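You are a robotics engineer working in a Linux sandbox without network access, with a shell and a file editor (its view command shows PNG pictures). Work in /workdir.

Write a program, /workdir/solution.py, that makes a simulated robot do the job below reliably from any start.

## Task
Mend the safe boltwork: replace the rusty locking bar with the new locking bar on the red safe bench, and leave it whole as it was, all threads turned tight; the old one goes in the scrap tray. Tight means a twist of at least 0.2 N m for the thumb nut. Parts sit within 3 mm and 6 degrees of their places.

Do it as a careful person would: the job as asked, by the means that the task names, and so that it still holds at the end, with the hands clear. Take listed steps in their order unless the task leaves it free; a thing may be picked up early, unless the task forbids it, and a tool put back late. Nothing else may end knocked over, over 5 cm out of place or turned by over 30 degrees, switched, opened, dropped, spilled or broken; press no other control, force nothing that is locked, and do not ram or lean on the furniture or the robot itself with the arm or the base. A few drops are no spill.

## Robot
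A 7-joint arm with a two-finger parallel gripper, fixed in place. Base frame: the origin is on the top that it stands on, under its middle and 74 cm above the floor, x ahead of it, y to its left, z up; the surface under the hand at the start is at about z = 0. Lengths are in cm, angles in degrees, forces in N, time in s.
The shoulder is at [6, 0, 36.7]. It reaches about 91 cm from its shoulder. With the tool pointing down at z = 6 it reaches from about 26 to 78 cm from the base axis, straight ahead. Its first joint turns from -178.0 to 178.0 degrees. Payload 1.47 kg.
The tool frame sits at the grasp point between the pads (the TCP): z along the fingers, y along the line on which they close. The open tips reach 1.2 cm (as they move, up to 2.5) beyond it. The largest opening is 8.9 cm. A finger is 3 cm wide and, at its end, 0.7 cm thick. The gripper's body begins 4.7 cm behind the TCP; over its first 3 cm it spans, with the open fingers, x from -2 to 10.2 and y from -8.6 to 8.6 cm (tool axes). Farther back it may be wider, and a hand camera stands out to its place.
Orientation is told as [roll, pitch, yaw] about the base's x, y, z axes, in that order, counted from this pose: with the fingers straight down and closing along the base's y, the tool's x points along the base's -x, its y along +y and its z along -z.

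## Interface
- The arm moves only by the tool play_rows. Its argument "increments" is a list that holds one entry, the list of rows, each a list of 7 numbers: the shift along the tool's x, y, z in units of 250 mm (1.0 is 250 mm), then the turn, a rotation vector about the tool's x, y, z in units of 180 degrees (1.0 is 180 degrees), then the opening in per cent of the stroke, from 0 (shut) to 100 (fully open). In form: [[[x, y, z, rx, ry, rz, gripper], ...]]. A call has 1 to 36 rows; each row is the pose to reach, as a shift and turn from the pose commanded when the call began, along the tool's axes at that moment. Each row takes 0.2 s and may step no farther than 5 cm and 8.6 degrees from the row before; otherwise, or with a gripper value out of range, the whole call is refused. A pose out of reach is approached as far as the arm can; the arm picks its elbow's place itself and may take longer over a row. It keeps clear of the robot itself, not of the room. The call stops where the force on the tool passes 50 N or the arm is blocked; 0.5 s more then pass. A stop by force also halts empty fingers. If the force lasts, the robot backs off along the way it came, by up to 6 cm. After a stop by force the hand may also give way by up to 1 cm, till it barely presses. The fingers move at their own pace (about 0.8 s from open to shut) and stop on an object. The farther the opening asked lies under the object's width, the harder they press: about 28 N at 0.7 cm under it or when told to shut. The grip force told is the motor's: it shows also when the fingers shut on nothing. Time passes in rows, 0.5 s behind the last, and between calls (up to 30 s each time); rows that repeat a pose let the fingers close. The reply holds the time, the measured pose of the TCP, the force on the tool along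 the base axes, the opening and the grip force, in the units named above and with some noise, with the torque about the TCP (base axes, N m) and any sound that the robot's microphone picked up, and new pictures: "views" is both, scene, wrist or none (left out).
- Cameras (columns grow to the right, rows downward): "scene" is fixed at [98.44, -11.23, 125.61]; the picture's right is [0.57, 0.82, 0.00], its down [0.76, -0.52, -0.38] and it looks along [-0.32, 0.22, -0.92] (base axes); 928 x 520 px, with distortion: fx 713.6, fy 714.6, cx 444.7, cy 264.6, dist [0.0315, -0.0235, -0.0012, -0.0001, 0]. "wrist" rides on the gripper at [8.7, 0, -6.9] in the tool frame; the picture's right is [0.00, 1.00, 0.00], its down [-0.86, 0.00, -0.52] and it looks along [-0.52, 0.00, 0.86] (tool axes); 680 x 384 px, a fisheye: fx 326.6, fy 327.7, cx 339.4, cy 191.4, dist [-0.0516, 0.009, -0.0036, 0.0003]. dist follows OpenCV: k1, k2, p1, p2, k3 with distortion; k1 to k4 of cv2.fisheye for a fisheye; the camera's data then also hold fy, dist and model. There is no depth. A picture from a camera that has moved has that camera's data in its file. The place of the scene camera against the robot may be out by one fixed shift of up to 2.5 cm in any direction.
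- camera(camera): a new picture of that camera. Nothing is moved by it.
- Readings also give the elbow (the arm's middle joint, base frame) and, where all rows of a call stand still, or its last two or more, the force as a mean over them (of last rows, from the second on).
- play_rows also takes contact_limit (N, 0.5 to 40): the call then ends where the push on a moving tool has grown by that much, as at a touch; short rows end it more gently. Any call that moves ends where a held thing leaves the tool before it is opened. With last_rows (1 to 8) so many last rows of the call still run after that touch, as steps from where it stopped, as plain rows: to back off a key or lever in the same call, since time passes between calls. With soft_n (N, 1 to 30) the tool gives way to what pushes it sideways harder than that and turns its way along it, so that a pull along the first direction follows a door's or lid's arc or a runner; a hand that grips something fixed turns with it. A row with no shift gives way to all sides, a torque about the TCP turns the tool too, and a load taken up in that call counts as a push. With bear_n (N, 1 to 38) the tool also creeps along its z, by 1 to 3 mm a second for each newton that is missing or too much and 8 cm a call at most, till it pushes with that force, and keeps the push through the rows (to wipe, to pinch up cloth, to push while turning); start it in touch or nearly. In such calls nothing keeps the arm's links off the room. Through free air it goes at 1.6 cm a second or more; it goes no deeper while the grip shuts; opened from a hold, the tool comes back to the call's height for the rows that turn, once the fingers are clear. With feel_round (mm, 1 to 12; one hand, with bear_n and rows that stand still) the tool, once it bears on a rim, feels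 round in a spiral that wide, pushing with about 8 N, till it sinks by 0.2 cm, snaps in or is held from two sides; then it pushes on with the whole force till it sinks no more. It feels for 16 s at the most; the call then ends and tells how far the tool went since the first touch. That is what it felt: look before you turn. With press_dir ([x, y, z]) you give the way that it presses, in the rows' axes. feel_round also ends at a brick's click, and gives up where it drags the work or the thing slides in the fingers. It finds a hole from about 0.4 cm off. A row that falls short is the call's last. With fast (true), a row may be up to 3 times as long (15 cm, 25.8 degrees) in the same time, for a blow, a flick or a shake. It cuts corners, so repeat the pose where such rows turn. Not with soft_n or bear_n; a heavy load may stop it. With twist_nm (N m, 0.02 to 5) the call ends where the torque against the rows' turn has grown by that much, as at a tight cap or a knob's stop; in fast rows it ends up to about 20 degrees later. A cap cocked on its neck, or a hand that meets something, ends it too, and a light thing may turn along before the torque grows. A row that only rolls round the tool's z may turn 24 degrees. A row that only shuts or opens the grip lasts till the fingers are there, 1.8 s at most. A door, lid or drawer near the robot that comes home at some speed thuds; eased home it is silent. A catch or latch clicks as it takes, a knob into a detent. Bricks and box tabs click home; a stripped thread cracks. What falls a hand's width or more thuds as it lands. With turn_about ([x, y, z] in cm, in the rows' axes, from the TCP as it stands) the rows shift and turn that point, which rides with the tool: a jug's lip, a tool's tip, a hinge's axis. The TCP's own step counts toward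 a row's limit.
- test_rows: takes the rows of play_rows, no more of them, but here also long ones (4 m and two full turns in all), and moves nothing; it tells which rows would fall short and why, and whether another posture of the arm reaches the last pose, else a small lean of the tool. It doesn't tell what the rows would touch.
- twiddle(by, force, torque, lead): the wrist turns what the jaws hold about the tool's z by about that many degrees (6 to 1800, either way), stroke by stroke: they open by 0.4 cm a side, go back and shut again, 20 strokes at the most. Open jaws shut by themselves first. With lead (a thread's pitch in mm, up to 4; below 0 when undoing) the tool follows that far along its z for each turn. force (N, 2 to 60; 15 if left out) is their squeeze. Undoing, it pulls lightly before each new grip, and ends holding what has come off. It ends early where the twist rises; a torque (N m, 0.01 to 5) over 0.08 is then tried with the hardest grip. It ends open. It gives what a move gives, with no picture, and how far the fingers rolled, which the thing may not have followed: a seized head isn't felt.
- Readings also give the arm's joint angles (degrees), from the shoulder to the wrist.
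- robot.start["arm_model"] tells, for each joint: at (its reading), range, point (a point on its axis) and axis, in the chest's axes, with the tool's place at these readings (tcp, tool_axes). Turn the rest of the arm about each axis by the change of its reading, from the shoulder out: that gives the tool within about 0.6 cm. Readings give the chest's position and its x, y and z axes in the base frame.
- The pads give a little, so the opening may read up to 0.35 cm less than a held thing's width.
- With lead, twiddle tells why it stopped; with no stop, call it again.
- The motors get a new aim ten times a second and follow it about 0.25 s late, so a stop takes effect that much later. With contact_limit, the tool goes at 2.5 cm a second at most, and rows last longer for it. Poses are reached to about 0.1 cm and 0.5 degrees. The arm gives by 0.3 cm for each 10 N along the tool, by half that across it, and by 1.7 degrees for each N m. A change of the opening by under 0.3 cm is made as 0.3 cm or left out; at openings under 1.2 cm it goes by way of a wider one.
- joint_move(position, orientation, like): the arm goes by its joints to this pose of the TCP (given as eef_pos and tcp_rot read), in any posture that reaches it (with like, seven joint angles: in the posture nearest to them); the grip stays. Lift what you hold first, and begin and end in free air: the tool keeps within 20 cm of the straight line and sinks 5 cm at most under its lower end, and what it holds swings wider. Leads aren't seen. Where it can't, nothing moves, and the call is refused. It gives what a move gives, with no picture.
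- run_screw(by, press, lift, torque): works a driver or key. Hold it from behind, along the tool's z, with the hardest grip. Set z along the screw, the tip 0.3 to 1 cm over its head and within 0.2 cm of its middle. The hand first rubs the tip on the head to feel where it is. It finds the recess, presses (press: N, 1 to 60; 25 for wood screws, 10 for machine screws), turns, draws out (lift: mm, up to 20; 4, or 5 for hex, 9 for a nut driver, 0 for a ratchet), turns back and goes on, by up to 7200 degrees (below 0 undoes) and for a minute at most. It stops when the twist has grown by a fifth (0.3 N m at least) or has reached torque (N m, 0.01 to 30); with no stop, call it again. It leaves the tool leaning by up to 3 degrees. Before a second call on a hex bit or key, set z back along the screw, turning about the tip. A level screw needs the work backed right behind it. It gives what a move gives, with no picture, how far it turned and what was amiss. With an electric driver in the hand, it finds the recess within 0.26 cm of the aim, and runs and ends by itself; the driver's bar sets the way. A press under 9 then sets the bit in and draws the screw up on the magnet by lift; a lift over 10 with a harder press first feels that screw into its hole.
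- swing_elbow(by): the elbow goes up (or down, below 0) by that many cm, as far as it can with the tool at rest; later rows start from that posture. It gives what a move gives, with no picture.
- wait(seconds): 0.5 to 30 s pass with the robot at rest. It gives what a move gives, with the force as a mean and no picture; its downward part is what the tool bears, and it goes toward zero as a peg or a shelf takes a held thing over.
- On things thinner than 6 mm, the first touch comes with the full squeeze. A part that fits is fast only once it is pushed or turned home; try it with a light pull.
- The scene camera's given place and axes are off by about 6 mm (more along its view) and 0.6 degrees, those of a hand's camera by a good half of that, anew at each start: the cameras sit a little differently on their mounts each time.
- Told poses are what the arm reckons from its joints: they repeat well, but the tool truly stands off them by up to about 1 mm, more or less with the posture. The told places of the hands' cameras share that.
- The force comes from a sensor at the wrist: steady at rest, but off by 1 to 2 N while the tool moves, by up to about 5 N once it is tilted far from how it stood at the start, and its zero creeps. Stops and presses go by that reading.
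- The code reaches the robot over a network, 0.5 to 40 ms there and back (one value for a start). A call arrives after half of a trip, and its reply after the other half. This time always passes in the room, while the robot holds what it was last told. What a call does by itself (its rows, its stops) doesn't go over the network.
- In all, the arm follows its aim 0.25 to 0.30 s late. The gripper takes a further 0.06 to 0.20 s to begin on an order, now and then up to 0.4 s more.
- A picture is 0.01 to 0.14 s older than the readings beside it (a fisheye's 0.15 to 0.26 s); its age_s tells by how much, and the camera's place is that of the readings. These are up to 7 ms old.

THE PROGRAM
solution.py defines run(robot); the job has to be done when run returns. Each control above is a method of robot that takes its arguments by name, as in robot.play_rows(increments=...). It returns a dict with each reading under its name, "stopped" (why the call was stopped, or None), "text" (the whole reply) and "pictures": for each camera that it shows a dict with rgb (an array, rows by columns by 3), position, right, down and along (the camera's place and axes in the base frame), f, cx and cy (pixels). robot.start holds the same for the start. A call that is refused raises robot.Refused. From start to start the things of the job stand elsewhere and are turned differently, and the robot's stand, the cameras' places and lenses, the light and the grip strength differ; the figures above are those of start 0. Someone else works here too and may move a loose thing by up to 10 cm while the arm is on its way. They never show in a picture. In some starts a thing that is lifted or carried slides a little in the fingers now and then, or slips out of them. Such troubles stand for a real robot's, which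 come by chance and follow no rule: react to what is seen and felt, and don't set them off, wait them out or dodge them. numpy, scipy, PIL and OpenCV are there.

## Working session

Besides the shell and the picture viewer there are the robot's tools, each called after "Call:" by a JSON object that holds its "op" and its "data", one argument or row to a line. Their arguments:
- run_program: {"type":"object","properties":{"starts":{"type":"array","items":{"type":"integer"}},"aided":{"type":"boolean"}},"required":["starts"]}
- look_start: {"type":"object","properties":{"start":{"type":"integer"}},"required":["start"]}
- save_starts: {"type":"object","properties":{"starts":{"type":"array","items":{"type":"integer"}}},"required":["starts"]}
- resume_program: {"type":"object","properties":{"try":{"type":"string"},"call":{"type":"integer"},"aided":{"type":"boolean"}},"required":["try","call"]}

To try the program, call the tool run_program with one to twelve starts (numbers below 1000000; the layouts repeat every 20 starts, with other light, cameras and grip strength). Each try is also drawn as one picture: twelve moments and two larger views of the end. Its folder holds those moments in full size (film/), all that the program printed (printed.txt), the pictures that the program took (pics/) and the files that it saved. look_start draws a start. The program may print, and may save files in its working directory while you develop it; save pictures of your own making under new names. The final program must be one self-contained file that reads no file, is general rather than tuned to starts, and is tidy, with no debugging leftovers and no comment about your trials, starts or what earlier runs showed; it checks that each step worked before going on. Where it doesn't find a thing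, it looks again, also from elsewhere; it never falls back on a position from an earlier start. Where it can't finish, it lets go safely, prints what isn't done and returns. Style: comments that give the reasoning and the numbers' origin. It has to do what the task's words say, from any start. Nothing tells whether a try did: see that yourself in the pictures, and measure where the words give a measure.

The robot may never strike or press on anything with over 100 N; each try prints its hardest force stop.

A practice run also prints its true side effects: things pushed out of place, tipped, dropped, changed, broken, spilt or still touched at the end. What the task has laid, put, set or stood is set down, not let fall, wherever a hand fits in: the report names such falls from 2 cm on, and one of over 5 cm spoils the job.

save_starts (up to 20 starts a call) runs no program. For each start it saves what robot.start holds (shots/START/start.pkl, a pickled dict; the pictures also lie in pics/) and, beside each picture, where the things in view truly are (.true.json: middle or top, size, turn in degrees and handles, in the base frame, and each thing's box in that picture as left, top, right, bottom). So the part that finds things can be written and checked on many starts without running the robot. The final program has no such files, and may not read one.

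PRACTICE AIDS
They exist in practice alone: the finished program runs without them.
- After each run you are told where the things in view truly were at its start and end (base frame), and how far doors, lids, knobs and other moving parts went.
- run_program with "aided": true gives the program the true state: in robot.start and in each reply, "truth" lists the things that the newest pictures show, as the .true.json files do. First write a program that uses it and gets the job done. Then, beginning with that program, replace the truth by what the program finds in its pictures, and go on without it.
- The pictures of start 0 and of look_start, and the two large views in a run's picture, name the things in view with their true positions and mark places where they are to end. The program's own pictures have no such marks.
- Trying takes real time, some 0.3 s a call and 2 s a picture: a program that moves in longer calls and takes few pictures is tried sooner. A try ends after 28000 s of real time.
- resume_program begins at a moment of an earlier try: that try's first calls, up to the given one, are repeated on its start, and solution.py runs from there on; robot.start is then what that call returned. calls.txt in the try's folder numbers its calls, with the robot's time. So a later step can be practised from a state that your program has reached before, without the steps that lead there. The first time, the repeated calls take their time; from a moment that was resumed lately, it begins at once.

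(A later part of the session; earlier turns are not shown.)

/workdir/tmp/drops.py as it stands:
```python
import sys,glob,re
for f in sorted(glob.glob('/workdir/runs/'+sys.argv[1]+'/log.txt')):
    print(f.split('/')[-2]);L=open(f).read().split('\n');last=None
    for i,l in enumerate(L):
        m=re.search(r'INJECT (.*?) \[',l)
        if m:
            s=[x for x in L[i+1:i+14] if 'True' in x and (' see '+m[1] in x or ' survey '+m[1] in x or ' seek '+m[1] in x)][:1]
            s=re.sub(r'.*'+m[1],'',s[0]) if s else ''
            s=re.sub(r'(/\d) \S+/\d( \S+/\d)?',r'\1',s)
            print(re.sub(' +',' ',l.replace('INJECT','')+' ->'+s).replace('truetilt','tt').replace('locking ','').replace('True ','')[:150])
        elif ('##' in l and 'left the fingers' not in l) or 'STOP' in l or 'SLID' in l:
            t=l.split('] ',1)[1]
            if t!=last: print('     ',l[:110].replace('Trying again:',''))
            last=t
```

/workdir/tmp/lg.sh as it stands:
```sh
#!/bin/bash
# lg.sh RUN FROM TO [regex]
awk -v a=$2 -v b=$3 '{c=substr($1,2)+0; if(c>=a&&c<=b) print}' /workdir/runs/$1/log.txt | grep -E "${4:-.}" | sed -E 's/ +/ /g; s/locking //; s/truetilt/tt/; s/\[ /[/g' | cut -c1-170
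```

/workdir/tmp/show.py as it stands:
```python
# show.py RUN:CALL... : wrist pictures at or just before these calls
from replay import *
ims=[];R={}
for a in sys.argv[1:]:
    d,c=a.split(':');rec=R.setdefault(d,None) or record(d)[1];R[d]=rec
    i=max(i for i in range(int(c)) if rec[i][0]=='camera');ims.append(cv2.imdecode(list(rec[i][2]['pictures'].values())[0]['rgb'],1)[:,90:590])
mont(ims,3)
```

Call:
{"op": "run_program", "data": {
  "starts": [72,73,74,75,76,77,78,79,80,81,82,83],
  "aided": true
}}

```text
start 72: the program ran to its end; ended at 1921 s after 614 calls; force stops 0; side effects: none; picture: runs/023_start72/film.png
truly, at the start (base frame, cm): locking bar middle [25.0, 53.2, 6.9], turned 90.0 degrees; locking bar middle [34.3, 76.7, 1.7], turned 76.0 degrees; locking bar middle [15.0, 53.2, 6.9], turned 90.0 degrees; bolt carrier middle [20.0, 46.3, 7.6], turned 90.0 degrees; guide strap middle [20.0, 56.4, 7.6], turned 90.0 degrees; thumb nut middle [22.5, 56.4, 8.8], turned 90.0 degrees; thumb nut middle [17.5, 56.4, 8.8], turned 90.0 degrees; rusty locking bar middle [20.0, 53.2, 6.9], turned 90.0 degrees; scrap tray top [9.4, 69.2, 0.4], turned -21.0 degrees
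truly, at the end (base frame, cm): locking bar middle [25.0, 53.2, 6.9], turned 90.0 degrees; locking bar middle [20.0, 53.2, 6.9], turned 90.0 degrees; locking bar middle [15.0, 53.2, 6.9], turned 90.0 degrees; bolt carrier middle [20.0, 46.3, 7.6], turned 90.0 degrees; guide strap middle [20.0, 56.3, 7.6], turned 90.0 degrees; thumb nut middle [22.5, 56.4, 8.8], turned -106.0 degrees; thumb nut middle [17.5, 56.4, 8.8], turned 139.0 degrees; rusty locking bar middle [9.8, 69.8, 1.4], turned 143.0 degrees; scrap tray top [9.3, 69.1, 0.4], turned -22.0 degrees; scrap tray middle [9.3, 69.1, 1.2], turned -22.0 degrees; leaflet middle [-13.7, 65.5, 13.3], turned 94.0 degrees
[613] The boltwork is mended.

start 73: the program ran to its end; ended at 2061 s after 713 calls; force stops 0; side effects: none; picture: runs/023_start73/film.png
truly, at the start (base frame, cm): locking bar middle [58.8, 16.4, 6.9], turned 45.0 degrees; locking bar middle [65.4, 9.2, 1.7], turned -3.0 degrees; locking bar middle [51.8, 23.5, 6.9], turned 45.0 degrees; bolt carrier middle [50.4, 15.0, 7.6], turned 45.0 degrees; guide strap middle [57.5, 22.2, 7.6], turned 45.0 degrees; thumb nut middle [59.3, 20.5, 8.8], turned 45.0 degrees; thumb nut middle [55.8, 24.0, 8.8], turned 45.0 degrees; rusty locking bar middle [55.3, 20.0, 6.9], turned 45.0 degrees; scrap tray top [62.0, 35.0, 0.4], turned -19.0 degrees
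truly, at the end (base frame, cm): locking bar middle [58.8, 16.4, 6.9], turned 45.0 degrees; locking bar middle [55.3, 20.0, 6.9], turned 45.0 degrees; locking bar middle [51.8, 23.5, 6.9], turned 45.0 degrees; bolt carrier middle [50.4, 15.1, 7.6], turned 45.0 degrees; guide strap middle [57.6, 22.3, 7.6], turned 45.0 degrees; thumb nut middle [59.3, 20.5, 8.8], turned 77.0 degrees; thumb nut middle [55.8, 24.0, 8.8], turned 107.0 degrees; rusty locking bar middle [62.0, 34.5, 1.4], turned -4.0 degrees; scrap tray top [62.0, 35.0, 0.4], turned -19.0 degrees; scrap tray middle [62.0, 35.0, 1.2], turned -19.0 degrees; leaflet middle [37.6, 48.4, 13.3], turned 38.0 degrees; motor block middle [81.3, 10.6, 1.1], turned 31.0 degrees
[712] The boltwork is mended.

start 74: the program ran to its end; ended at 1642 s after 489 calls; force stops 0; side effects: none; picture: runs/023_start74/film.png
truly, at the start (base frame, cm): locking bar middle [34.1, 41.2, 6.9], turned 45.0 degrees; locking bar middle [44.9, 37.1, 1.7], turned -161.0 degrees; locking bar middle [27.0, 48.2, 6.9], turned 45.0 degrees; bolt carrier middle [25.6, 39.8, 7.6], turned 45.0 degrees; guide strap middle [32.8, 47.0, 7.6], turned 45.0 degrees; thumb nut middle [34.6, 45.2, 8.8], turned 45.0 degrees; thumb nut middle [31.0, 48.7, 8.8], turned 45.0 degrees; rusty locking bar middle [30.5, 44.7, 6.9], turned 45.0 degrees; scrap tray top [38.2, 59.7, 0.4], turned 6.0 degrees; leaflet middle [2.1, 65.4, 13.3], turned 50.0 degrees
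truly, at the end (base frame, cm): locking bar middle [34.1, 41.2, 6.9], turned 45.0 degrees; locking bar middle [30.5, 44.7, 6.9], turned 45.0 degrees; locking bar middle [27.0, 48.2, 6.9], turned 45.0 degrees; bolt carrier middle [25.6, 39.8, 7.6], turned 45.0 degrees; guide strap middle [32.8, 46.9, 7.6], turned 45.0 degrees; thumb nut middle [34.6, 45.2, 8.8], turned -150.0 degrees; thumb nut middle [31.0, 48.7, 8.8], turned -74.0 degrees; rusty locking bar middle [38.3, 59.7, 2.1], turned 21.0 degrees; scrap tray top [38.2, 59.7, 0.4], turned 6.0 degrees; scrap tray middle [38.2, 59.7, 1.2], turned 6.0 degrees; motor block middle [56.6, 35.4, 1.1], turned 31.0 degrees; leaflet middle [2.1, 65.4, 13.3], turned 50.0 degrees
[488] The boltwork is mended.

start 75: the program ran to its end; ended at 1457 s after 462 calls; force stops 0; side effects: none; picture: runs/023_start75/film.png
truly, at the start (base frame, cm): locking bar middle [30.0, 53.2, 6.9], turned 90.0 degrees; locking bar middle [32.9, 64.9, 1.7], turned 24.0 degrees; locking bar middle [20.0, 53.2, 6.9], turned 90.0 degrees; bolt carrier middle [25.0, 46.3, 7.6], turned 90.0 degrees; guide strap middle [25.0, 56.4, 7.6], turned 90.0 degrees; thumb nut middle [27.5, 56.4, 8.8], turned 90.0 degrees; thumb nut middle [22.5, 56.4, 8.8], turned 90.0 degrees; rusty locking bar middle [25.0, 53.2, 6.9], turned 90.0 degrees; scrap tray top [17.2, 69.0, 0.4], turned 119.0 degrees
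truly, at the end (base frame, cm): 
[461] Stopped because the fingers couldn't get round the thumb nut. Not done: tightening thumb nut 1; tightening thumb nut 2; checking t

start 76: the program ran to its end; ended at 1761 s after 570 calls; force stops 0; side effects: none; picture: runs/023_start76/film.png
truly, at the start (base frame, cm): locking bar middle [62.4, 12.9, 6.9], turned 45.0 degrees; locking bar middle [80.0, 21.3, 1.9], turned -94.0 degrees; locking bar middle [55.3, 20.0, 6.9], turned 45.0 degrees; bolt carrier middle [53.9, 11.5, 7.6], turned 45.0 degrees; guide strap middle [61.1, 18.7, 7.6], turned 45.0 degrees; thumb nut middle [62.9, 16.9, 8.8], turned 45.0 degrees; thumb nut middle [59.3, 20.5, 8.8], turned 45.0 degrees; rusty locking bar middle [58.8, 16.4, 6.9], turned 45.0 degrees; scrap tray top [63.7, 29.7, 0.4], turned 73.0 degrees; leaflet middle [35.2, 39.2, 13.3], turned 51.0 degrees
truly, at the end (base frame, cm): locking bar middle [62.4, 12.9, 6.9], turned 45.0 degrees; locking bar middle [58.8, 16.4, 6.9], turned 45.0 degrees; locking bar middle [55.3, 20.0, 6.9], turned 45.0 degrees; bolt carrier middle [54.0, 11.5, 7.6], turned 45.0 degrees; guide strap middle [61.2, 18.7, 7.6], turned -135.0 degrees; thumb nut middle [62.9, 16.9, 8.8], turned 42.0 degrees; thumb nut middle [59.3, 20.5, 8.8], turned 20.0 degrees; rusty locking bar middle [63.1, 30.7, 2.1], turned 44.0 degrees; scrap tray top [63.7, 29.7, 0.4], turned 73.0 degrees; scrap tray middle [63.7, 29.7, 1.2], turned 73.0 degrees; leaflet middle [35.2, 39.2, 13.3], turned 51.0 degrees; motor block middle [84.8, 7.1, 1.1], turned 31.0 degrees
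[569] The boltwork is mended.

start 77: the program ran to its end; ended at 1557 s after 521 calls; force stops 0; side effects: none; picture: runs/023_start77/film.png
truly, at the start (base frame, cm): locking bar middle [27.0, -41.1, 6.9], turned -45.0 degrees; locking bar middle [40.8, -52.0, 1.5], turned -82.0 degrees; locking bar middle [34.1, -34.1, 6.9], turned -45.0 degrees; bolt carrier middle [25.6, -32.7, 7.6], turned -45.0 degrees; guide strap middle [32.8, -39.9, 7.6], turned -45.0 degrees; thumb nut middle [31.1, -41.6, 8.8], turned -45.0 degrees; thumb nut middle [34.6, -38.1, 8.8], turned -45.0 degrees; rusty locking bar middle [30.6, -37.6, 6.9], turned -45.0 degrees; scrap tray top [47.9, -42.2, 0.4], turned 107.0 degrees; leaflet middle [50.1, -12.7, 13.3], turned -46.0 degrees; scrap tray middle [47.9, -42.2, 1.2], turned 107.0 degrees
truly, at the end (base frame, cm): locking bar middle [27.0, -41.1, 6.9], turned -46.0 degrees; locking bar middle [30.6, -37.6, 6.9], turned -45.0 degrees; locking bar middle [34.1, -34.1, 6.9], turned -45.0 degrees; bolt carrier middle [25.6, -32.7, 7.6], turned -45.0 degrees; guide strap middle [32.8, -39.8, 7.6], turned -45.0 degrees; thumb nut middle [29.5, -45.4, 0.8], turned 42.0 degrees; thumb nut middle [28.4, -56.5, 0.8], turned 90.0 degrees; rusty locking bar middle [48.0, -42.1, 1.4], turned -53.0 degrees; scrap tray top [47.9, -42.2, 0.4], turned 107.0 degrees; motor block middle [21.2, -63.6, 1.1], turned -59.0 degrees; scrap tray middle [47.9, -42.2, 1.2], turned 107.0 degrees
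[520] Stopped because the fingers couldn't get round the thumb nut. Not done: tightening thumb nut 1; tightening thumb nut 2; checking t

start 78: the program ran to its end; ended at 2063 s after 708 calls; force stops 0; side effects: none; picture: runs/023_start78/film.png
truly, at the start (base frame, cm): locking bar middle [12.9, -62.4, 6.9], turned -45.0 degrees; locking bar middle [5.0, -67.2, 1.7], turned 59.0 degrees; locking bar middle [20.0, -55.3, 6.9], turned -45.0 degrees; bolt carrier middle [11.5, -53.9, 7.6], turned -45.0 degrees; guide strap middle [18.7, -61.1, 7.6], turned -45.0 degrees; thumb nut middle [16.9, -62.9, 8.8], turned -45.0 degrees; thumb nut middle [20.4, -59.3, 8.8], turned -45.0 degrees; rusty locking bar middle [16.4, -58.8, 6.9], turned -45.0 degrees; scrap tray top [16.7, -78.8, 0.4], turned 141.0 degrees; leaflet middle [42.3, -41.8, 13.3], turned -58.0 degrees
truly, at the end (base frame, cm): locking bar middle [12.9, -62.4, 6.9], turned -45.0 degrees; locking bar middle [16.5, -58.8, 6.9], turned -45.0 degrees; locking bar middle [20.0, -55.3, 6.9], turned -45.0 degrees; bolt carrier middle [11.6, -53.9, 7.6], turned -45.0 degrees; guide strap middle [18.7, -61.1, 7.6], turned -45.0 degrees; thumb nut middle [16.9, -62.9, 8.8], turned -13.0 degrees; thumb nut middle [20.4, -59.3, 8.8], turned -113.0 degrees; rusty locking bar middle [17.2, -78.4, 1.4], turned -54.0 degrees; scrap tray top [16.7, -78.8, 0.4], turned 141.0 degrees; scrap tray middle [16.7, -78.8, 1.2], turned 141.0 degrees; motor block middle [7.1, -84.9, 1.1], turned -59.0 degrees
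[707] The boltwork is mended.

start 79: the program ran to its end; ended at 2096 s after 707 calls; force stops 0; side effects: none; picture: runs/023_start79/film.png
truly, at the start (base frame, cm): locking bar middle [53.2, -40.0, 6.9], turned 0.0 degrees; locking bar middle [59.0, -50.8, 1.7], turned -134.0 degrees; locking bar middle [53.2, -30.0, 6.9], turned 0.0 degrees; bolt carrier middle [46.2, -35.0, 7.6], turned 0.0 degrees; guide strap middle [56.4, -35.0, 7.6], turned 0.0 degrees; thumb nut middle [56.4, -37.5, 8.8], turned 0.0 degrees; thumb nut middle [56.4, -32.5, 8.8], turned 0.0 degrees; rusty locking bar middle [53.2, -35.0, 6.9], turned 0.0 degrees; scrap tray top [71.7, -30.7, 0.4], turned 157.0 degrees; leaflet middle [62.8, -9.7, 13.3], turned -2.0 degrees; scrap tray middle [71.7, -30.7, 1.2], turned 157.0 degrees
truly, at the end (base frame, cm): locking bar middle [53.2, -40.0, 6.9], turned 0.0 degrees; locking bar middle [53.2, -35.0, 6.9], turned 0.0 degrees; locking bar middle [53.2, -30.0, 6.9], turned 0.0 degrees; bolt carrier middle [46.3, -35.1, 7.6], turned 0.0 degrees; guide strap middle [56.4, -35.0, 7.6], turned 0.0 degrees; thumb nut middle [56.4, -37.5, 8.8], turned -148.0 degrees; thumb nut middle [56.4, -32.5, 8.8], turned 126.0 degrees; rusty locking bar middle [72.0, -30.2, 1.4], turned -23.0 degrees; scrap tray top [71.8, -30.7, 0.4], turned 157.0 degrees; scrap tray middle [71.8, -30.7, 1.2], turned 157.0 degrees; leaflet middle [62.8, -9.7, 13.3], turned -2.0 degrees; motor block middle [65.0, -60.0, 1.1], turned -14.0 degrees
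[706] The boltwork is mended.

start 80: the program did not end by itself; ended at 711 s after 188 calls; force stops 0; side effects: sd carrier is still touched; picture: runs/023_start80/film.png
truly, at the start (base frame, cm): locking bar middle [62.4, 12.9, 6.9], turned 45.0 degrees; locking bar middle [65.5, 4.4, 1.7], turned 65.0 degrees; locking bar middle [55.3, 19.9, 6.9], turned 45.0 degrees; bolt carrier middle [53.9, 11.5, 7.6], turned 45.0 degrees; guide strap middle [61.1, 18.7, 7.6], turned 45.0 degrees; thumb nut middle [62.9, 16.9, 8.8], turned 45.0 degrees; thumb nut middle [59.3, 20.4, 8.8], turned 45.0 degrees; rusty locking bar middle [58.8, 16.4, 6.9], turned 45.0 degrees; scrap tray top [65.9, 28.6, 0.4], turned -106.0 degrees; leaflet middle [32.9, 32.2, 13.3], turned 38.0 degrees
truly, at the end (base frame, cm): locking bar middle [62.4, 12.9, 6.9], turned 45.0 degrees; locking bar middle [65.5, 4.4, 1.7], turned 65.0 degrees; locking bar middle [55.3, 19.9, 6.9], turned 45.0 degrees; bolt carrier middle [49.1, -15.4, 4.1], turned -20.0 degrees; guide strap middle [66.4, -7.8, 0.4], turned 82.0 degrees; thumb nut middle [69.9, 17.6, 0.8], turned 85.0 degrees; thumb nut middle [82.0, 16.1, 0.8], turned -152.0 degrees; rusty locking bar middle [58.8, 16.4, 6.9], turned 45.0 degrees; scrap tray top [65.9, 28.7, 0.4], turned -105.0 degrees; motor block middle [84.9, 7.1, 1.1], turned 31.0 degrees

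start 81: the program ran to its end; ended at 1703 s after 543 calls; force stops 0; side effects: none; picture: runs/023_start81/film.png
truly, at the start (base frame, cm): locking bar middle [35.0, 53.2, 6.9], turned 90.0 degrees; locking bar middle [41.3, 67.4, 1.7], turned 48.0 degrees; locking bar middle [25.0, 53.2, 6.9], turned 90.0 degrees; bolt carrier middle [30.0, 46.3, 7.6], turned 90.0 degrees; guide strap middle [30.0, 56.4, 7.6], turned 90.0 degrees; thumb nut middle [32.5, 56.4, 8.8], turned 90.0 degrees; thumb nut middle [27.5, 56.4, 8.8], turned 90.0 degrees; rusty locking bar middle [30.0, 53.2, 6.9], turned 90.0 degrees; scrap tray top [22.6, 67.1, 0.4], turned 38.0 degrees; leaflet middle [-0.1, 45.8, 13.3], turned 93.0 degrees
truly, at the end (base frame, cm): locking bar middle [35.0, 53.2, 6.9], turned 90.0 degrees; locking bar middle [30.0, 53.2, 6.9], turned 90.0 degrees; locking bar middle [25.0, 53.2, 6.9], turned 90.0 degrees; bolt carrier middle [30.1, 46.3, 7.6], turned 90.0 degrees; guide strap middle [30.1, 56.4, 7.6], turned 90.0 degrees; thumb nut middle [28.5, 57.7, 0.8], turned 71.0 degrees; thumb nut middle [55.1, 55.6, 0.8], turned 142.0 degrees; rusty locking bar middle [21.9, 67.6, 1.4], turned 52.0 degrees; scrap tray top [22.6, 67.1, 0.4], turned 38.0 degrees; scrap tray middle [22.6, 67.1, 1.2], turned 38.0 degrees; leaflet middle [-0.1, 45.8, 13.3], turned 93.0 degrees; motor block middle [55.0, 65.0, 1.1], turned 76.0 degrees
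[542] Stopped because the fingers couldn't get round the thumb nut. Not done: tightening thumb nut 1; tightening thumb nut 2; checking t

start 82: the program ran to its end; ended at 1819 s after 599 calls; force stops 0; side effects: none; picture: runs/023_start82/film.png
truly, at the start (base frame, cm): locking bar middle [53.2, -35.0, 6.9], turned 0.0 degrees; locking bar middle [52.4, -44.9, 1.7], turned 168.0 degrees; locking bar middle [53.2, -25.0, 6.9], turned 0.0 degrees; bolt carrier middle [46.2, -30.0, 7.6], turned 0.0 degrees; guide strap middle [56.4, -30.0, 7.6], turned 0.0 degrees; thumb nut middle [56.4, -32.5, 8.8], turned 0.0 degrees; thumb nut middle [56.4, -27.5, 8.8], turned 0.0 degrees; rusty locking bar middle [53.2, -30.0, 6.9], turned 0.0 degrees; scrap tray top [67.8, -21.7, 0.4], turned 122.0 degrees
truly, at the end (base frame, cm): locking bar middle [53.2, -35.0, 6.9], turned 0.0 degrees; locking bar middle [53.2, -30.0, 6.9], turned 0.0 degrees; locking bar middle [53.1, -25.0, 6.9], turned 0.0 degrees; bolt carrier middle [46.3, -30.1, 7.6], turned 0.0 degrees; guide strap middle [56.4, -30.0, 7.6], turned 180.0 degrees; thumb nut middle [56.4, -32.5, 8.8], turned -11.0 degrees; thumb nut middle [56.4, -27.5, 8.8], turned -22.0 degrees; rusty locking bar middle [67.9, -21.8, 2.1], turned -44.0 degrees; scrap tray top [67.8, -21.7, 0.4], turned 122.0 degrees; scrap tray middle [67.8, -21.7, 1.2], turned 122.0 degrees; leaflet middle [64.9, 2.5, 13.3], turned 8.0 degrees; motor block middle [65.0, -55.0, 1.1], turned -14.0 degrees
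[598] The boltwork is mended.

start 83: the program ran to its end; ended at 1719 s after 540 calls; force stops 0; side effects: none; picture: runs/023_start83/film.png
truly, at the start (base frame, cm): locking bar middle [30.0, 48.2, 6.9], turned 90.0 degrees; locking bar middle [40.5, 55.3, 1.7], turned 31.0 degrees; locking bar middle [20.0, 48.2, 6.9], turned 90.0 degrees; bolt carrier middle [25.0, 41.3, 7.6], turned 90.0 degrees; guide strap middle [25.0, 51.4, 7.6], turned 90.0 degrees; thumb nut middle [27.5, 51.4, 8.8], turned 90.0 degrees; thumb nut middle [22.5, 51.4, 8.8], turned 90.0 degrees; rusty locking bar middle [25.0, 48.2, 6.9], turned 90.0 degrees; scrap tray top [16.3, 60.7, 0.4], turned -91.0 degrees; leaflet middle [-7.3, 53.7, 13.3], turned 87.0 degrees; scrap tray middle [16.3, 60.7, 1.2], turned -91.0 degrees
truly, at the end (base frame, cm): locking bar middle [30.0, 48.2, 6.9], turned 90.0 degrees; locking bar middle [25.0, 48.2, 6.9], turned 90.0 degrees; locking bar middle [20.0, 48.2, 6.9], turned 90.0 degrees; bolt carrier middle [25.0, 41.3, 7.6], turned 90.0 degrees; guide strap middle [25.0, 51.4, 7.6], turned -90.0 degrees; thumb nut middle [27.5, 51.4, 8.8], turned 14.0 degrees; thumb nut middle [22.5, 51.4, 8.8], turned 19.0 degrees; rusty locking bar middle [16.3, 60.8, 2.1], turned 74.0 degrees; scrap tray top [16.3, 60.7, 0.4], turned -91.0 degrees; scrap tray middle [16.3, 60.7, 1.2], turned -91.0 degrees; leaflet middle [-7.3, 53.7, 13.3], turned 87.0 degrees; motor block middle [50.0, 60.0, 1.1], turned 76.0 degrees
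[539] The boltwork is mended.
```

```bash
cd /workdir; ls -la runs/023_start80; cat runs/023_start80/printed.txt; tail -8 runs/023_start80/calls.txt; python tmp/drops.py '023_start7[2-6]' | cut -c1-140
```

```text
total 1368
drwxr-xr-x  4 agent agent    4096 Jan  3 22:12 .
drwxr-xr-x 98 agent agent    4096 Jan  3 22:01 ..
-rw-r--r--  1 agent agent    3819 Jan  1  1970 calls.txt
drwxr-xr-x  2 agent agent    4096 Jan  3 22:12 film
-rw-r--r--  1 agent agent 1279390 Jan  1  1970 film.png
drwxr-xr-x  2 agent agent    4096 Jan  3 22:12 pics
-rw-r--r--  1 agent agent       0 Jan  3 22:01 printed.txt
-rw-r--r--  1 agent agent   95410 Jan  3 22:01 solution.py
181 698.3 s camera
182 700.9 s play_rows
183 702.5 s play_rows
184 704.6 s play_rows
185 708.3 s play_rows
186 709.5 s play_rows
187 710.6 s play_rows
188 710.7 s camera
023_start72
[112 592] guide strap [-2.1 -3.1 13.1] 0.0 -> 1.34(1.32)/0 [ 0.1 -0. 7.4 0.3 0. ] err [-0.02 -0.06 0.08] yaw 0 tt 0 0.4
[192 743] rusty bar [ 6.8 -0.1 13.2] 0.0 -> 1.22(1.22)/1 [ 7.7 7.8 2.7 65.6 98.6] err [-0.07 0.02 0.04] yaw -0 tt 100 4.7
[253 867] new bar [-4.4 -0. 13.7] 0.0 -> 1.18(1.16)/0 [ 5.1 -15.3 1. 62.5 0. ] err [ 0.02 0. -0.05] yaw -1 tt 0 3.4
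      [265 890]  held new locking bar SLID [1.48 0.   0.6 ] turn 3.0 err [ 1.29 -0.72 -0.68] yaw -0 truetilt 5
[422 1344] thumb nut [ 4.5 2.5 12.4] 0.0 -> 1.34(1.34)/3 0.96(0.96)/2 [ 5.3 -3.3 1.6 89.9 180. ] err [-0.13 -0.04 0. ] yaw 61 tt 180 4.2
      [448 1398] STOP play_rows stopped in row 15: the held thing left the tool 0.0 [23.38, 61.9, 9.7]
      [532 1577]  held thumb nut SLID [-0.18 -0.    0.05] turn -13.5 err [0.   0.   0.25] yaw 72 truetilt 38
      [613 1918] ## The boltwork is mended.
023_start73
[42 236] thumb nut [ 9. -2.5 8.1] 0.0 -> 1.03(1.03)/3 0.57(0.85)/0 [ 3.5 0.7 1.6 135.1 180. ] err [-0.01 0.03 0. ] yaw 5 tt 180 5.7
[79 497] thumb nut [ 9. -7.3 6.8] 0.0 -> 1.27(1.27)/1 0.72(1.00)/0 [ 9.1 -4.2 0.7 146.4 47. ] err [-0.01 0.07 0.1 ] yaw 29 tt 47 9.5
[108 562] guide strap [-0. 0. 11.6] 0.0 -> 1.37(1.35)/0 [ 0. 0.1 7.3 -0.4 0. ] err [ 0.04 0.02 -0.02] yaw 1 tt 0 0.2
      [126 592] STOP play_rows stopped in row 5: the held thing left the tool 0.0 [60.72, 14.44, 12.34]
[202 741] rusty bar [-0. 0. 13.3] 0.0 -> 1.24(1.24)/1 [-3.2 -0.1 6.7 1.7 89.3] err [0.04 0.06 0.07] yaw -0 tt 90 3.8
      [257 845] ##  the new locking bar is no longer where it was.
[289 918] new bar [ -6.9 -13.9 10.3] 0.0 -> 1.06(1.06)/1 [ -9.4 -16.1 1. -39.9 90. ] err [ 0.07 -0.09 0. ] yaw -1 tt 90 2.3
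[418 1167] thumb nut [5.6 0.8 6. ] 0.0 -> 1.36(1.36)/3 0.07(0.35)/0 [ 4.9 0.8 1.6 -179.6 180. ] 0.7
      [494 1334]  held thumb nut SLID [-0.17  0.   -0.05] turn -7.5 err [-0.05  0.01  0.28] yaw 111 truetilt 26
[560 1604] thumb nut [ 5.4 -5.8 12.4] 0.0 -> 1.14(1.14)/3 0.83(1.11)/0 [ 4.2 -3.1 1.6 135. 180. ] err [ 0.09 -0.02 0. ] yaw 80 tt 180 7.8
      [648 1793]  held thumb nut SLID [-0.3   0.    0.01] turn -7.5 err [-0.03  0.06  0.2 ] yaw 69 truetilt 26
      [712 2059] ## The boltwork is mended.
023_start74
[49 312] thumb nut [ 12.8 -13.2 6.8] 0.0 -> 1.09(1.39)/3 0.07(0.35)/0 [ 12.3 -12.6 2.1 -159.3 180. ] err [-0.04 -0.11 0.48] yaw 21 tt 0 0.4
[134 649] bolt carrier [ -2. -25.9 6.7] 0.0 -> 1.52(1.50)/0 [ 0.5 -25.2 0. -4.1 0. ] err [-0.04 0.01 -0.05] yaw -0 tt 0 0.7
[200 780] new bar [12. -7.6 6.8] 0.0 -> 1.16(1.16)/1 [11.7 -9.6 1. 7.8 90. ] err [ 0.02 -0.03 0. ] yaw 1 tt 90 4.0
      [224 829] ##  the new locking bar can't be put in its place from this grip.
      [230 841]  held new locking bar SLID [-0.14  0.    0.44] turn 7.5 err [-0.11 -0.   -0.07] yaw 0 truetilt 91
[317 1019] bolt carrier [ 0.3 -28.2 5.5] 0.0 -> 1.63(1.61)/0 [ 0.5 -25.3 0. -4.3 0. ] err [-0.11 -0.08 -0.05] yaw -1 tt 0 0.1
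[426 1375] thumb nut [ 1.5 2.5 13.3] 0.0 -> 1.33(1.31)/0 1.02(1.32)/3 [ 9.3 -12.8 0. -45.1 0. ] err [-0.03 -0.09 0. ] yaw 85 tt 0 13.5
      [488 1640] ## The boltwork is mended.
023_start75
[44 262] thumb nut [ 3.4 -2.5 13.1] 0.0 -> 1.11(1.11)/1 0.60(0.88)/0 [ 3.4 4.5 0.7 118.7 47. ] err [-0.05 -0.1 0.1 ] yaw 145 tt 47 5.8
      [82 503] STOP play_rows stopped in row 8: the held thing left the tool 0.0 [42.14, 60.5, 6.77]
      [114 570]  held guide strap SLID [-0.   -0.01  0.3 ] turn -0.67 
[171 674] rusty bar [ 0. -0.1 13.2] 0.0 -> 1.25(1.23)/0 [-3.2 0.1 6.2 -0.9 0. ] 6.6
[233 797] new bar [ 8.7 0. 11.7] 0.0 -> 1.18(1.17)/0 [11.9 -0.8 1. 10.6 0. ] 2.9
      [258 848] ##  the new locking bar can't be put in its place from this grip.
      [375 1088] ##  the fingers couldn't get round the thumb nut.
      [461 1425] ## Stopped because the fingers couldn't get round the thumb nut. Not done: tightening thumb nut 1; 
023_start76
[107 560] guide strap [-1.8 -3.2 13.1] 0.0 -> 1.46(1.44)/0 [-3.2 -0.4 7.2 3.3 0. ] err [-0.03 -0.05 -0.03] yaw -180 tt 180 0.4
      [135 610]  held guide strap SLID [ 0.06 -0.01  0.33] turn -0.11 err [0.   0.01 0.02] yaw 180 truetilt 179
[161 656] bolt carrier [-13.3 -2.5 12.4] 0.0 -> 1.36(1.34)/0 [-7.8 -0.4 8.5 -0.9 0. ] 0.7
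[215 760] rusty bar [9.3 5.9 7.8] 0.0 -> 1.21(1.19)/0 [ 9.9 7.1 1.4 -1.1 0. ] 4.4
[253 845] new bar [-2.7 -0.4 12.6] 0.0 -> 1.14(1.14)/2 [-20.9 -28.4 1. 29.8 90. ] 0.3
      [325 1002]  held new locking bar SLID [0.16 0.   0.15] turn -1.5 
[426 1203] guide strap [ -6.5 -11.3 12.3] 0.0 -> 1.51(1.49)/0 [ -7.6 -14.2 0. 59.8 0. ] err [ 0.03 0.03 -0.05] yaw 180 tt 180 1.5
      [569 1759] ## The boltwork is mended.
```

```bash
cd /workdir && python tmp/drops.py '023_start7[7-9]' | cut -c1-130; python tmp/drops.py '023_start8[1-3]' | cut -c1-130; tmp/lg.sh 023_start75 44 60 | grep -v survey;  tmp/lg.sh 023_start75 165 240 'thumb|INJ' ; tmp/lg.sh 023_start75 360 376
```

```text
023_start77
[46 263] thumb nut [ 5.6 -2.5 11. ] 0.0 -> 1.08(1.08)/2 0.69(0.97)/0 [ 4.1 -5.1 1.3 -157.9 90. ] err [-0.11 0.1 0.08] yaw 90 tt 90
[161 674] rusty bar [ 5.1 0.1 13.2] 0.0 -> 1.27(1.27)/2 [ 3.9 -3. 4.9 33.5 89.2] err [0.63 0.64 0.31] yaw 0 tt 123 4.1
      [196 744]  held rusty locking bar SLID [-0.03 -0.   -0.01] turn -7.5 err [0.59 0.39 0.6 ] yaw -0 truetilt 171
[220 794] new bar [13.1 -2.2 7. ] 0.0 -> 1.17(1.17)/2 [ 14.3 -0.7 1. -18. 90. ] err [-0. -0.01 0. ] yaw -0 tt 90 3.2
      [321 985] ##  the guide strap is no longer where it was.
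      [371 1086] ##  the fingers couldn't get round the thumb nut.
      [520 1525] ## Stopped because the fingers couldn't get round the thumb nut. Not done: tightening thumb nut 1; 
023_start78
[46 260] thumb nut [9. 4.5 6.6] 0.0 -> 1.43(1.41)/0 0.89(0.89)/2 [ 9. 4.5 0. 45. 0. ] err [-0.14 -0.05 0. ] yaw 47 tt 0 5.0
      [78 498] STOP play_rows stopped in row 4: the held thing left the tool 0.0 [20.36, -59.31, 13.3]
      [154 639]  held bolt carrier SLID [-0.04  0.03  0.29] turn -4.59 err [-0.03  0.11  0.03] yaw -0 truetilt 5
[185 717] rusty bar [ 3.2 -0.1 13.7] 0.0 -> 1.34(1.34)/2 [ 4.4 0.2 4.6 -14.2 83.1] err [-0.14 -0.05 -0.05] yaw -0 tt 83 4.8
[247 842] new bar [ -4.2 -15.7 10.3] 0.0 -> 1.20(1.20)/1 [-13.7 -17.1 1. 93.7 90. ] err [-0.2 0.01 0. ] yaw 1 tt 90 2.7
      [272 894] ##  the new locking bar can't be put in its place from this grip.
      [277 906]  held new locking bar SLID [0.09 0.   0.19] turn -4.5 err [-0.11  0.03  0.02] yaw -0 truetilt 88
      [308 966] STOP play_rows stopped in row 9: the held thing left the tool 0.0 [-23.75, -52.74, 6.62]
      [332 1019] STOP play_rows stopped in row 5: the held thing left the tool 0.0 [-17.67, -57.52, 6.79]
[389 1143] bolt carrier [-16.1 -1. 12.3] 0.0 -> 1.29(1.27)/0 [-16. -2.3 7.3 -19.1 2.4] err [-0.1 -0.02 -0.02] yaw -0 tt 3 0.5
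[464 1280] thumb nut [ 6. -2.4 10.7] 0.0 -> 0.97(0.97)/3 0.51(0.79)/0 [ 3.1 0.3 1.6 -135.1 180. ] err [-0.15 0.03 0. ] yaw 97 tt 1
[630 1765] thumb nut [-17.6 -16.9 4.8] 0.0 -> 1.34(1.34)/1 0.72(1.00)/0 [-16.7 -17.8 0.7 135.9 47. ] err [-0.1 -0.07 0.1 ] yaw -76
      [707 2060] ## The boltwork is mended.
023_start79
[78 511] thumb nut [ 9. -1.5 6.8] 0.0 -> 1.34(1.34)/3 0.83(0.83)/2 [ 6.3 -4.1 1.6 179.6 180. ] err [-0.11 -0.08 0. ] yaw 11 tt 180
[161 680] rusty bar [12. 0.1 6.8] 0.0 -> 1.21(1.21)/1 [ 8. -1.8 1. -4.6 90. ] err [-0.04 -0.06 0. ] yaw 0 tt 90 4.9
      [214 793] ##  the new locking bar is no longer where it was.
[237 848] new bar [ -4.4 -17.7 8.7] 0.0 -> 0.95(1.04)/2 [ -5. -18.2 1.2 -125.4 90. ] err [-0.48 0.11 -0.49] yaw 2 tt 0 2.0
[293 966] bolt carrier [-29. -3.2 11.1] 0.0 -> 1.49(1.47)/0 [-33. -4.6 -0. -51.5 0. ] err [-0.12 0.04 -0.05] yaw 1 tt 0 0.7
[343 1064] guide strap [-21.1 -17.3 9.5] 0.0 -> 1.50(1.48)/0 [-22.7 -18.7 -0. 21.6 0. ] err [-0.06 -0.03 -0.05] yaw 1 tt 0 0.6
[394 1166] thumb nut [ 9.1 -7.9 6.7] 0.0 -> 1.26(1.35)/3 0.75(0.75)/2 [ 12.4 -12.8 1.6 -179.9 180. ] 6.6
      [444 1278]  held thumb nut SLID [-0.58  0.    0.06] turn -19.5 err [0.13 0.19 0.4 ] yaw 156 truetilt 23
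      [465 1322] STOP play_rows stopped in row 11: the held thing left the tool 0.0 [41.08, -51.04, 7.42]
      [494 1385]  held thumb nut SLID [ 0.56 -0.   -0.03] turn -4.5 err [-0.34 -0.19  0.16] yaw 96 truetilt 104
      [522 1438]  held thumb nut SLID [-0.27 -0.   -0.07] turn -15.0 err [-0.07  0.03  0.35] yaw -110 truetilt 31
      [544 1483] STOP play_rows stopped in row 5: the held thing left the tool 0.0 [39.36, -50.73, 5.48]
      [566 1528] STOP play_rows stopped in row 10: the held thing left the tool 0.0 [40.78, -51.54, 7.28]
      [603 1603] STOP play_rows stopped in row 12: it sank and bears again, or is held from two sides 2.4 [56.19, -3
[643 1824] thumb nut [-11. -15.4 7.5] 0.0 -> 1.40(1.38)/0 0.90(0.90)/2 [ -5.2 -11.5 -0. -0.1 0. ] err [-0.15 0.01 0. ] yaw -69 tt 
      [706 2094] ## The boltwork is mended.
023_start81
[44 262] thumb nut [ 9. -2.5 8. ] 0.0 -> 0.90(0.88)/0 0.65(0.65)/1 [ 1.6 1.5 0. -89.8 0. ] err [-0. -0.02 0. ] yaw -83 tt 0 3.5
[88 534] thumb nut [ 8.9 -15.1 6.8] 0.0 -> 1.28(1.26)/0 0.95(0.95)/2 [ -0.8 -25.1 0. -90.4 0. ] err [-0.03 0.01 0. ] yaw -142 tt 0
[142 645] bolt carrier [-28.2 -12.2 10.7] 0.0 -> 1.49(1.47)/0 [-22.1 -15.2 0. -67.9 0. ] err [ 0.08 -0. -0.05] yaw -0 tt 0 1.0
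[174 708] rusty bar [ 8.6 0.1 11.3] 0.0 -> 1.26(1.26)/2 [ 8.9 6.7 2.7 68. 82.4] err [0.02 0.08 0.03] yaw -0 tt 82 3.7
[231 834] new bar [11.3 -4.8 7.4] 0.0 -> 1.15(1.15)/1 [ 10. -11.9 1. -25.1 90. ] err [0.06 0.11 0. ] yaw -0 tt 90 3.5
      [371 1126] ##  the fingers couldn't get round the thumb nut.
      [542 1671] ## Stopped because the fingers couldn't get round the thumb nut. Not done: tightening thumb nut 1; 
023_start82
[107 568] guide strap [-19.8 -19.9 8.5] 0.0 -> 1.47(1.45)/0 [-20.5 -18.6 0. 0.2 0. ] err [-0.08 -0. -0.05] yaw -180 tt 180 0.6
[135 618] bolt carrier [-10.6 -0. 11.5] 0.0 -> 1.25(1.23)/0 [-7.7 0. 7.4 0. 7.4] err [-0.04 0.04 0.44] yaw 0 tt 0 0.2
[182 707] rusty bar [11.8 3.2 7.2] 0.0 -> 1.10(1.23)/0 [12.4 1.3 3.3 1.7 8.2] err [-0.05 -0.01 -0.05] yaw -0 tt 11 4.4
[244 837] new bar [ 12. -11.3 8.4] 0.0 -> 1.15(1.15)/2 [ 13.1 -12.1 1. -8.5 90. ] err [-0.11 0.03 0. ] yaw 1 tt 90 2.9
      [347 1037] STOP play_rows stopped in row 6: the held thing left the tool 0.0 [35.98, -48.63, 5.39]
[390 1120] thumb nut [-13.6 -21. 4.2] 0.0 -> 1.41(1.39)/0 0.88(0.88)/2 [-13.2 -20.8 0. -54.9 0. ] err [-0.03 0.04 0. ] yaw -23 tt 
[451 1378] thumb nut [ 4.5 2.6 12.5] 0.0 -> 1.43(1.41)/0 0.91(0.91)/2 [ 6.4 2.6 0. -0.1 0. ] err [-0.12 -0.04 0. ] yaw -32 tt 0 7.
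      [472 1421] ##  the thumb nut is no longer where it was.
      [497 1471]  held thumb nut SLID [ 0.35 -0.    0.  ] turn -1.5 err [ 0.26 -0.22  0.41] yaw -23 truetilt 0
      [505 1491] STOP play_rows stopped in row 12: it sank and bears again, or is held from two sides 2.41 [56.21, -
      [514 1510] STOP play_rows stopped in row 12: it sank and bears again, or is held from two sides 2.41 [56.18, -
      [514 1510] ##  the thumb nut didn't go down onto its seat.
      [551 1580]  held thumb nut SLID [ 0.3  0.  -0. ] turn 0.0 err [ 0.23 -0.2   0.3 ] yaw -23 truetilt 0
      [559 1598] STOP play_rows stopped in row 12: it sank and bears again, or is held from two sides 2.41 [56.33, -
      [568 1616] STOP play_rows stopped in row 12: it sank and bears again, or is held from two sides 2.41 [56.31, -
      [598 1816] ## The boltwork is mended.
023_start83
[46 249] thumb nut [ 9. -6.1 7.7] 0.0 -> 1.42(1.40)/0 0.89(0.89)/2 [ 7.9 -6.3 0. -90.8 0. ] err [ 0.03 -0.07 0. ] yaw -54 tt 0 3.9
[110 538] guide strap [ -6.7 -17.7 7.4] 0.0 -> 1.52(1.50)/0 [ -8.1 -18. 0. 42. 0. ] err [-0.01 -0.05 -0.05] yaw 180 tt 180 0.6
[139 591] bolt carrier [-16.2 -7.8 11.6] 0.0 -> 1.51(1.49)/0 [-10.3 -5.8 6.4 0.8 15.1] err [0.06 0.02 0.03] yaw -0 tt 15 0.5
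[192 690] rusty bar [-3.3 0.1 12.2] 0.0 -> 1.28(1.26)/0 [-3.2 0. 6.2 -0.1 0. ] err [ 0. -0.02 -0.04] yaw -0 tt 0 4.7
[251 806] new bar [ 5.8 -15.8 9.1] 0.0 -> 1.12(1.12)/2 [ -3.2 -20.9 1. -52.4 90. ] err [ 0.11 -0.03 0. ] yaw -0 tt 90 3.0
[428 1343] thumb nut [7.5 0.5 9.8] 0.0 -> 1.29(1.29)/2 0.65(0.93)/0 [ 7.1 -3.6 1.3 -85.4 90. ] err [0.03 0.06 0.08] yaw 90 tt 90 1
      [480 1454]  held thumb nut SLID [-0.48  0.    0.18] turn -12.0 err [-0.22  0.11  0.27] yaw 112 truetilt 15
      [539 1717] ## The boltwork is mended.
[44 262] HEARD thud
[44 262] INJECT thumb nut [3.4 -2.5 13.1] 0.0
[44 262] ## Trying again: the thumb nut has left the fingers.
[51 276] see thumb nut False 0.23(0.23)/2 0.20(0.20)/1 0.16(0.16)/3 -0.10(0.18)/0 0.7
[58 290] seek thumb nut True 1.11(1.11)/1 0.91(0.91)/2 0.83(0.83)/3 0.60(0.88)/0 [3.4 4.5 0.7 118.7 47. ] err [-0.05 -0.1 0.1 ] yaw 145 tt 47 5.8
[171 674] INJECT rusty bar [0. -0.1 13.2] 0.0
[233 797] INJECT new bar [8.7 0. 11.7] 0.0
[362 1058] see guide strap True 1.34(1.32)/0 [0.1 0. 7.2 -0. 0. ] 0.1
[366 1064] see thumb nut True 1.24(1.24)/1 1.03(1.03)/3 0.97(0.97)/2 0.75(1.03)/0 [3.4 4.5 0.7 119.4 47. ] 0.6
[366 1064] DRAG thumb nut [5.1 5. 2.9 -0. 10. ] [1. -2.8 0. ] 1.6
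[374 1085] pressed [6.1 2. 2.3 -0.5 169.9] [-1.2, -3.1, 5.3]
[375 1088] ## Trying again: the fingers couldn't get round the thumb nut.
```

```bash
cd /workdir && tmp/lg.sh 023_start75 376 461 'see thumb|seek|DRAG|pressed|##' | cut -c1-140| head -14; echo; tmp/lg.sh 023_start77 360 450 'see thumb|seek|DRAG|pressed|##' | cut -c1-150| head -12; echo; tmp/lg.sh 023_start81 355 420 'see thumb|seek|DRAG|pressed|##' | cut -c1-150 | head -8; echo; tmp/lg.sh 023_start82 458 585 | grep -v survey | cut -c1-150; cd tmp;  python show.py 023_start75:461 023_start77:366 023_start81:366 023_start82:497 023_start82:551 023_start72:265
```

```text
[380 1098] see thumb nut True 1.19(1.29)/0 1.12(1.12)/1 1.10(1.29)/3 0.87(0.87)/2 [3.2 4.7 0. 119. 0. ] 0.6
[380 1098] DRAG thumb nut None 36.9
[380 1098] ## Trying again: the fingers couldn't get round the thumb nut.
[393 1153] see thumb nut True 1.21(1.23)/0 1.09(1.09)/1 0.98(1.24)/3 0.87(0.87)/2 [3.2 4.7 0. -131.4 0. ] 0.6
[393 1153] DRAG thumb nut None 45.5
[393 1153] ## Trying again: the fingers couldn't get round the thumb nut.
[406 1209] see thumb nut True 1.18(1.25)/0 1.11(1.11)/1 1.07(1.28)/3 0.86(0.86)/2 [3.2 4.8 0. -90.1 0. ] 1.3
[410 1216] see thumb nut True 1.26(1.26)/0 1.09(1.09)/1 0.97(1.25)/3 0.85(0.85)/2 [3.2 4.7 0. -90.2 0. ] 0.6
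[410 1216] DRAG thumb nut None 59.2
[410 1216] ## Trying again: the fingers couldn't get round the thumb nut.
[423 1268] see thumb nut True 1.24(1.28)/0 1.13(1.13)/1 1.04(1.28)/3 0.89(0.89)/2 [3.3 4.8 0. -90.4 0. ] 0.6
[423 1268] DRAG thumb nut None 37.0
[423 1268] ## Trying again: the fingers couldn't get round the thumb nut.
[436 1318] see thumb nut True 1.21(1.27)/0 1.10(1.10)/1 1.04(1.26)/3 0.85(0.85)/2 [3.2 4.7 0. -83.7 0. ] 0.5

[362 1062] see thumb nut True 1.07(1.07)/2 0.90(0.90)/1 0.87(0.87)/3 0.61(0.89)/0 [4.1 -5.1 1.3 -157.1 90. ] err [-0.1 0.09 0.08] yaw 91 tt 90 0.6
[362 1062] DRAG thumb nut [5. -4.8 2.7 -0. 10. ] [3. 0.3 0. ] 0.9
[370 1083] pressed [8.1 -4.6 0.5 -0.3 170.2] [0.4, 0.3, 0.0]
[371 1086] ## Trying again: the fingers couldn't get round the thumb nut.
[376 1096] see thumb nut True 1.18(1.18)/1 0.95(0.95)/3 0.92(0.92)/2 0.67(0.95)/0 [4.1 -5.4 0.6 -162.4 47. ] err [-0.02 0.09 0.1 ] yaw 102 tt 47 0.6
[376 1096] DRAG thumb nut [5.3 -5. 2.6 -0. 10. ] [3. 0.3 0. ] 1.0
[382 1114] pressed [8.3 -4.8 0.2 -0.2 170.3] [-2.9, 2.9, 7.1]
[383 1116] ## Trying again: the fingers couldn't get round the thumb nut.
[400 1152] see thumb nut True 1.14(1.15)/0 0.99(0.99)/1 0.90(1.16)/3 0.89(0.89)/2 [2.7 -5.8 -0. 45.3 0. ] err [-0. 0.1 0. ] yaw -41 tt 0 1.1
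[400 1152] DRAG thumb nut [5.1 -4.8 1.8 -0. 10. ] [3. 0.3 0. ] 8.4
[407 1177] pressed [8.1 -4.4 0.3 0.1 169.7] [0.2, -0.2, 0.1]
[408 1179] ## Trying again: the fingers couldn't get round the thumb nut.

[362 1087] seek thumb nut True 0.93(0.91)/0 0.92(0.92)/3 0.83(0.83)/2 0.83(0.83)/1 [1.8 1.5 0. -90. 0. ] err [-0.01 0.08 0. ] yaw -83 tt 0 6.1
[362 1087] DRAG thumb nut [4. 1.3 1.6 0. 0. ] [3. -0.5 0. ] 12.0
[370 1123] pressed [7. 0.8 0.1 0. 179.9] [-0.4, -3.6, 6.8]
[371 1126] ## Trying again: the fingers couldn't get round the thumb nut.
[377 1137] see thumb nut False 0.97(0.95)/0 0.93(0.93)/3 0.81(0.81)/1 0.80(0.80)/2 0.6
[385 1153] seek thumb nut True 0.94(0.92)/0 0.93(0.93)/3 0.80(0.80)/2 0.71(0.71)/1 [1.3 1.5 0. -90.4 0. ] err [-0.01 0.03 0. ] yaw -72 tt 0 5.8
[385 1153] DRAG thumb nut None 47.4
[385 1153] ## Trying again: the fingers couldn't get round the thumb nut.

[463 1400] seek thumb nut True 1.43(1.41)/0 1.14(1.14)/1 1.12(1.42)/3 0.91(0.91)/2 [6.4 2.6 0. -0.1 0. ] err [-0.12 -0.04 0. ] yaw -32 tt 0 7.9
[467 1411] see thumb nut True 1.47(1.45)/0 1.25(1.25)/1 1.14(1.44)/3 0.93(0.93)/2 [6.4 2.6 0. -0.4 0. ] err [-0.11 -0.05 0. ] yaw -32 tt 0 1.2
[467 1411] grip thumb nut 2.6 [0.2 0.1 3. ] lean 10 [0.18 4. ] 0.5
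[472 1421] check thumb nut 0.09 0.25
[472 1421] ## Trying again: the thumb nut is no longer where it was.
[485 1449] see thumb nut True 1.47(1.45)/0 1.21(1.21)/1 1.13(1.43)/3 0.91(0.91)/2 [5.3 -3.1 0. 0.1 0. ] err [-0.09 -0.05 0. ] yaw -28 tt 0 0.6
[485 1449] grip thumb nut 2.6 [0. 0. 2.8] lean 0 [0.1 4. ] 0.1
[489 1456] check thumb nut 1.38 0.01
[497 1471] held thumb nut SLID [0.35 -0. 0. ] turn -1.5 err [0.26 -0.22 0.41] yaw -23 tt 0
[501 1475] held thumb nut [0.35 0. 0. ] turn -1.5 err [0.21 -0.16 0.44] yaw -23 tt 1
[503 1478] lower thumb nut 0.87 [0. 2.5 8.7 -30. 0. ]
[504 1481] pressed [0.1 2.4 9.6 -29.9 0.2] [-1.8, 0.4, 6.6]
[505 1491] STOP play_rows stopped in row 12: it sank and bears again, or is held from two sides 2.41 [56.21, -27.43, 11.84]
[505 1491] pressed [0.2 2.4 9.1 -30.1 0.7] [-0.4, -0.1, 0.6]
[510 1496] held thumb nut [0.35 0. 0. ] turn -1.5 err [0.18 -0.15 0.41] yaw -23 tt 1
[512 1499] lower thumb nut 0.83 [0. 2.5 8.7 -30. 0. ]
[513 1502] pressed [0.1 2.5 9.5 -29.6 0. ] [-0.1, -0.3, 5.5]
[514 1510] STOP play_rows stopped in row 12: it sank and bears again, or is held from two sides 2.41 [56.18, -27.43, 11.84]
[514 1510] pressed [0.2 2.4 9.1 -29.9 0.4] [-0.1, -0.4, 0.4]
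[514 1510] ## Trying again: the thumb nut didn't go down onto its seat.
[521 1522] held thumb nut [0.35 0. 0. ] turn -1.5 err [0.11 -0.19 0.34] yaw -22 tt 1
[523 1528] lower thumb nut 0.37 [-7.5 -16.5 0. -47.5 0. ]
[538 1555] see thumb nut True 1.43(1.41)/0 1.16(1.16)/1 1.10(1.40)/3 0.87(0.87)/2 [-7.6 -16.3 0. -47.6 0. ] err [-0.05 0.03 0. ] yaw -22 tt 0 2.0
[538 1555] grip thumb nut 2.6 [0. 0. 2.8] lean 0 [0. 4.] 2.1
[542 1564] check thumb nut 1.32 0.05
[551 1580] held thumb nut SLID [0.3 0. -0. ] turn 0.0 err [0.23 -0.2 0.3 ] yaw -23 tt 0
[555 1584] held thumb nut [0.3 0. -0. ] turn 0.0 err [0.22 -0.11 0.28] yaw -23 tt 0
[557 1587] lower thumb nut 0.79 [0. 2.5 8.7 -30. 0. ]
[558 1590] pressed [0.1 2.4 9.5 -30.3 0.1] [0.4, -0.5, 4.1]
[559 1598] STOP play_rows stopped in row 12: it sank and bears again, or is held from two sides 2.41 [56.33, -27.5, 11.79]
[559 1598] pressed [0.2 2.4 9. -30.3 0.4] [0.1, -0.3, 0.7]
[564 1603] held thumb nut [0.3 0. -0. ] turn 0.0 err [0.19 -0.14 0.29] yaw -23 tt 1
[566 1607] lower thumb nut 0.33 [0. 2.5 8.7 -30. 0. ]
[567 1610] pressed [0.2 2.4 9. -30.3 0.1] [-1.7, 0.7, 7.4]
[568 1616] STOP play_rows stopped in row 12: it sank and bears again, or is held from two sides 2.41 [56.31, -27.5, 11.77]
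[568 1616] pressed [0.2 2.4 9. -30.1 0.5] [1.1, -0.6, 0.1]
[574 1626] see thumb nut True 1.40(1.38)/0 1.13(1.13)/1 1.07(1.37)/3 0.92(0.92)/2 [-0. 2.5 8.7 -30. 0. ] err [-0.1 -0.01 -0.03] yaw -23 tt 0 0.5
[579 1698] twiddle 1090.0 11.19 3.72 None
[582 1760] twiddle 900.0 10.99 3.72 None
[585 1795] twiddle 183.0 10.85 3.64 the twist at the wrist rose to the torque asked for
```

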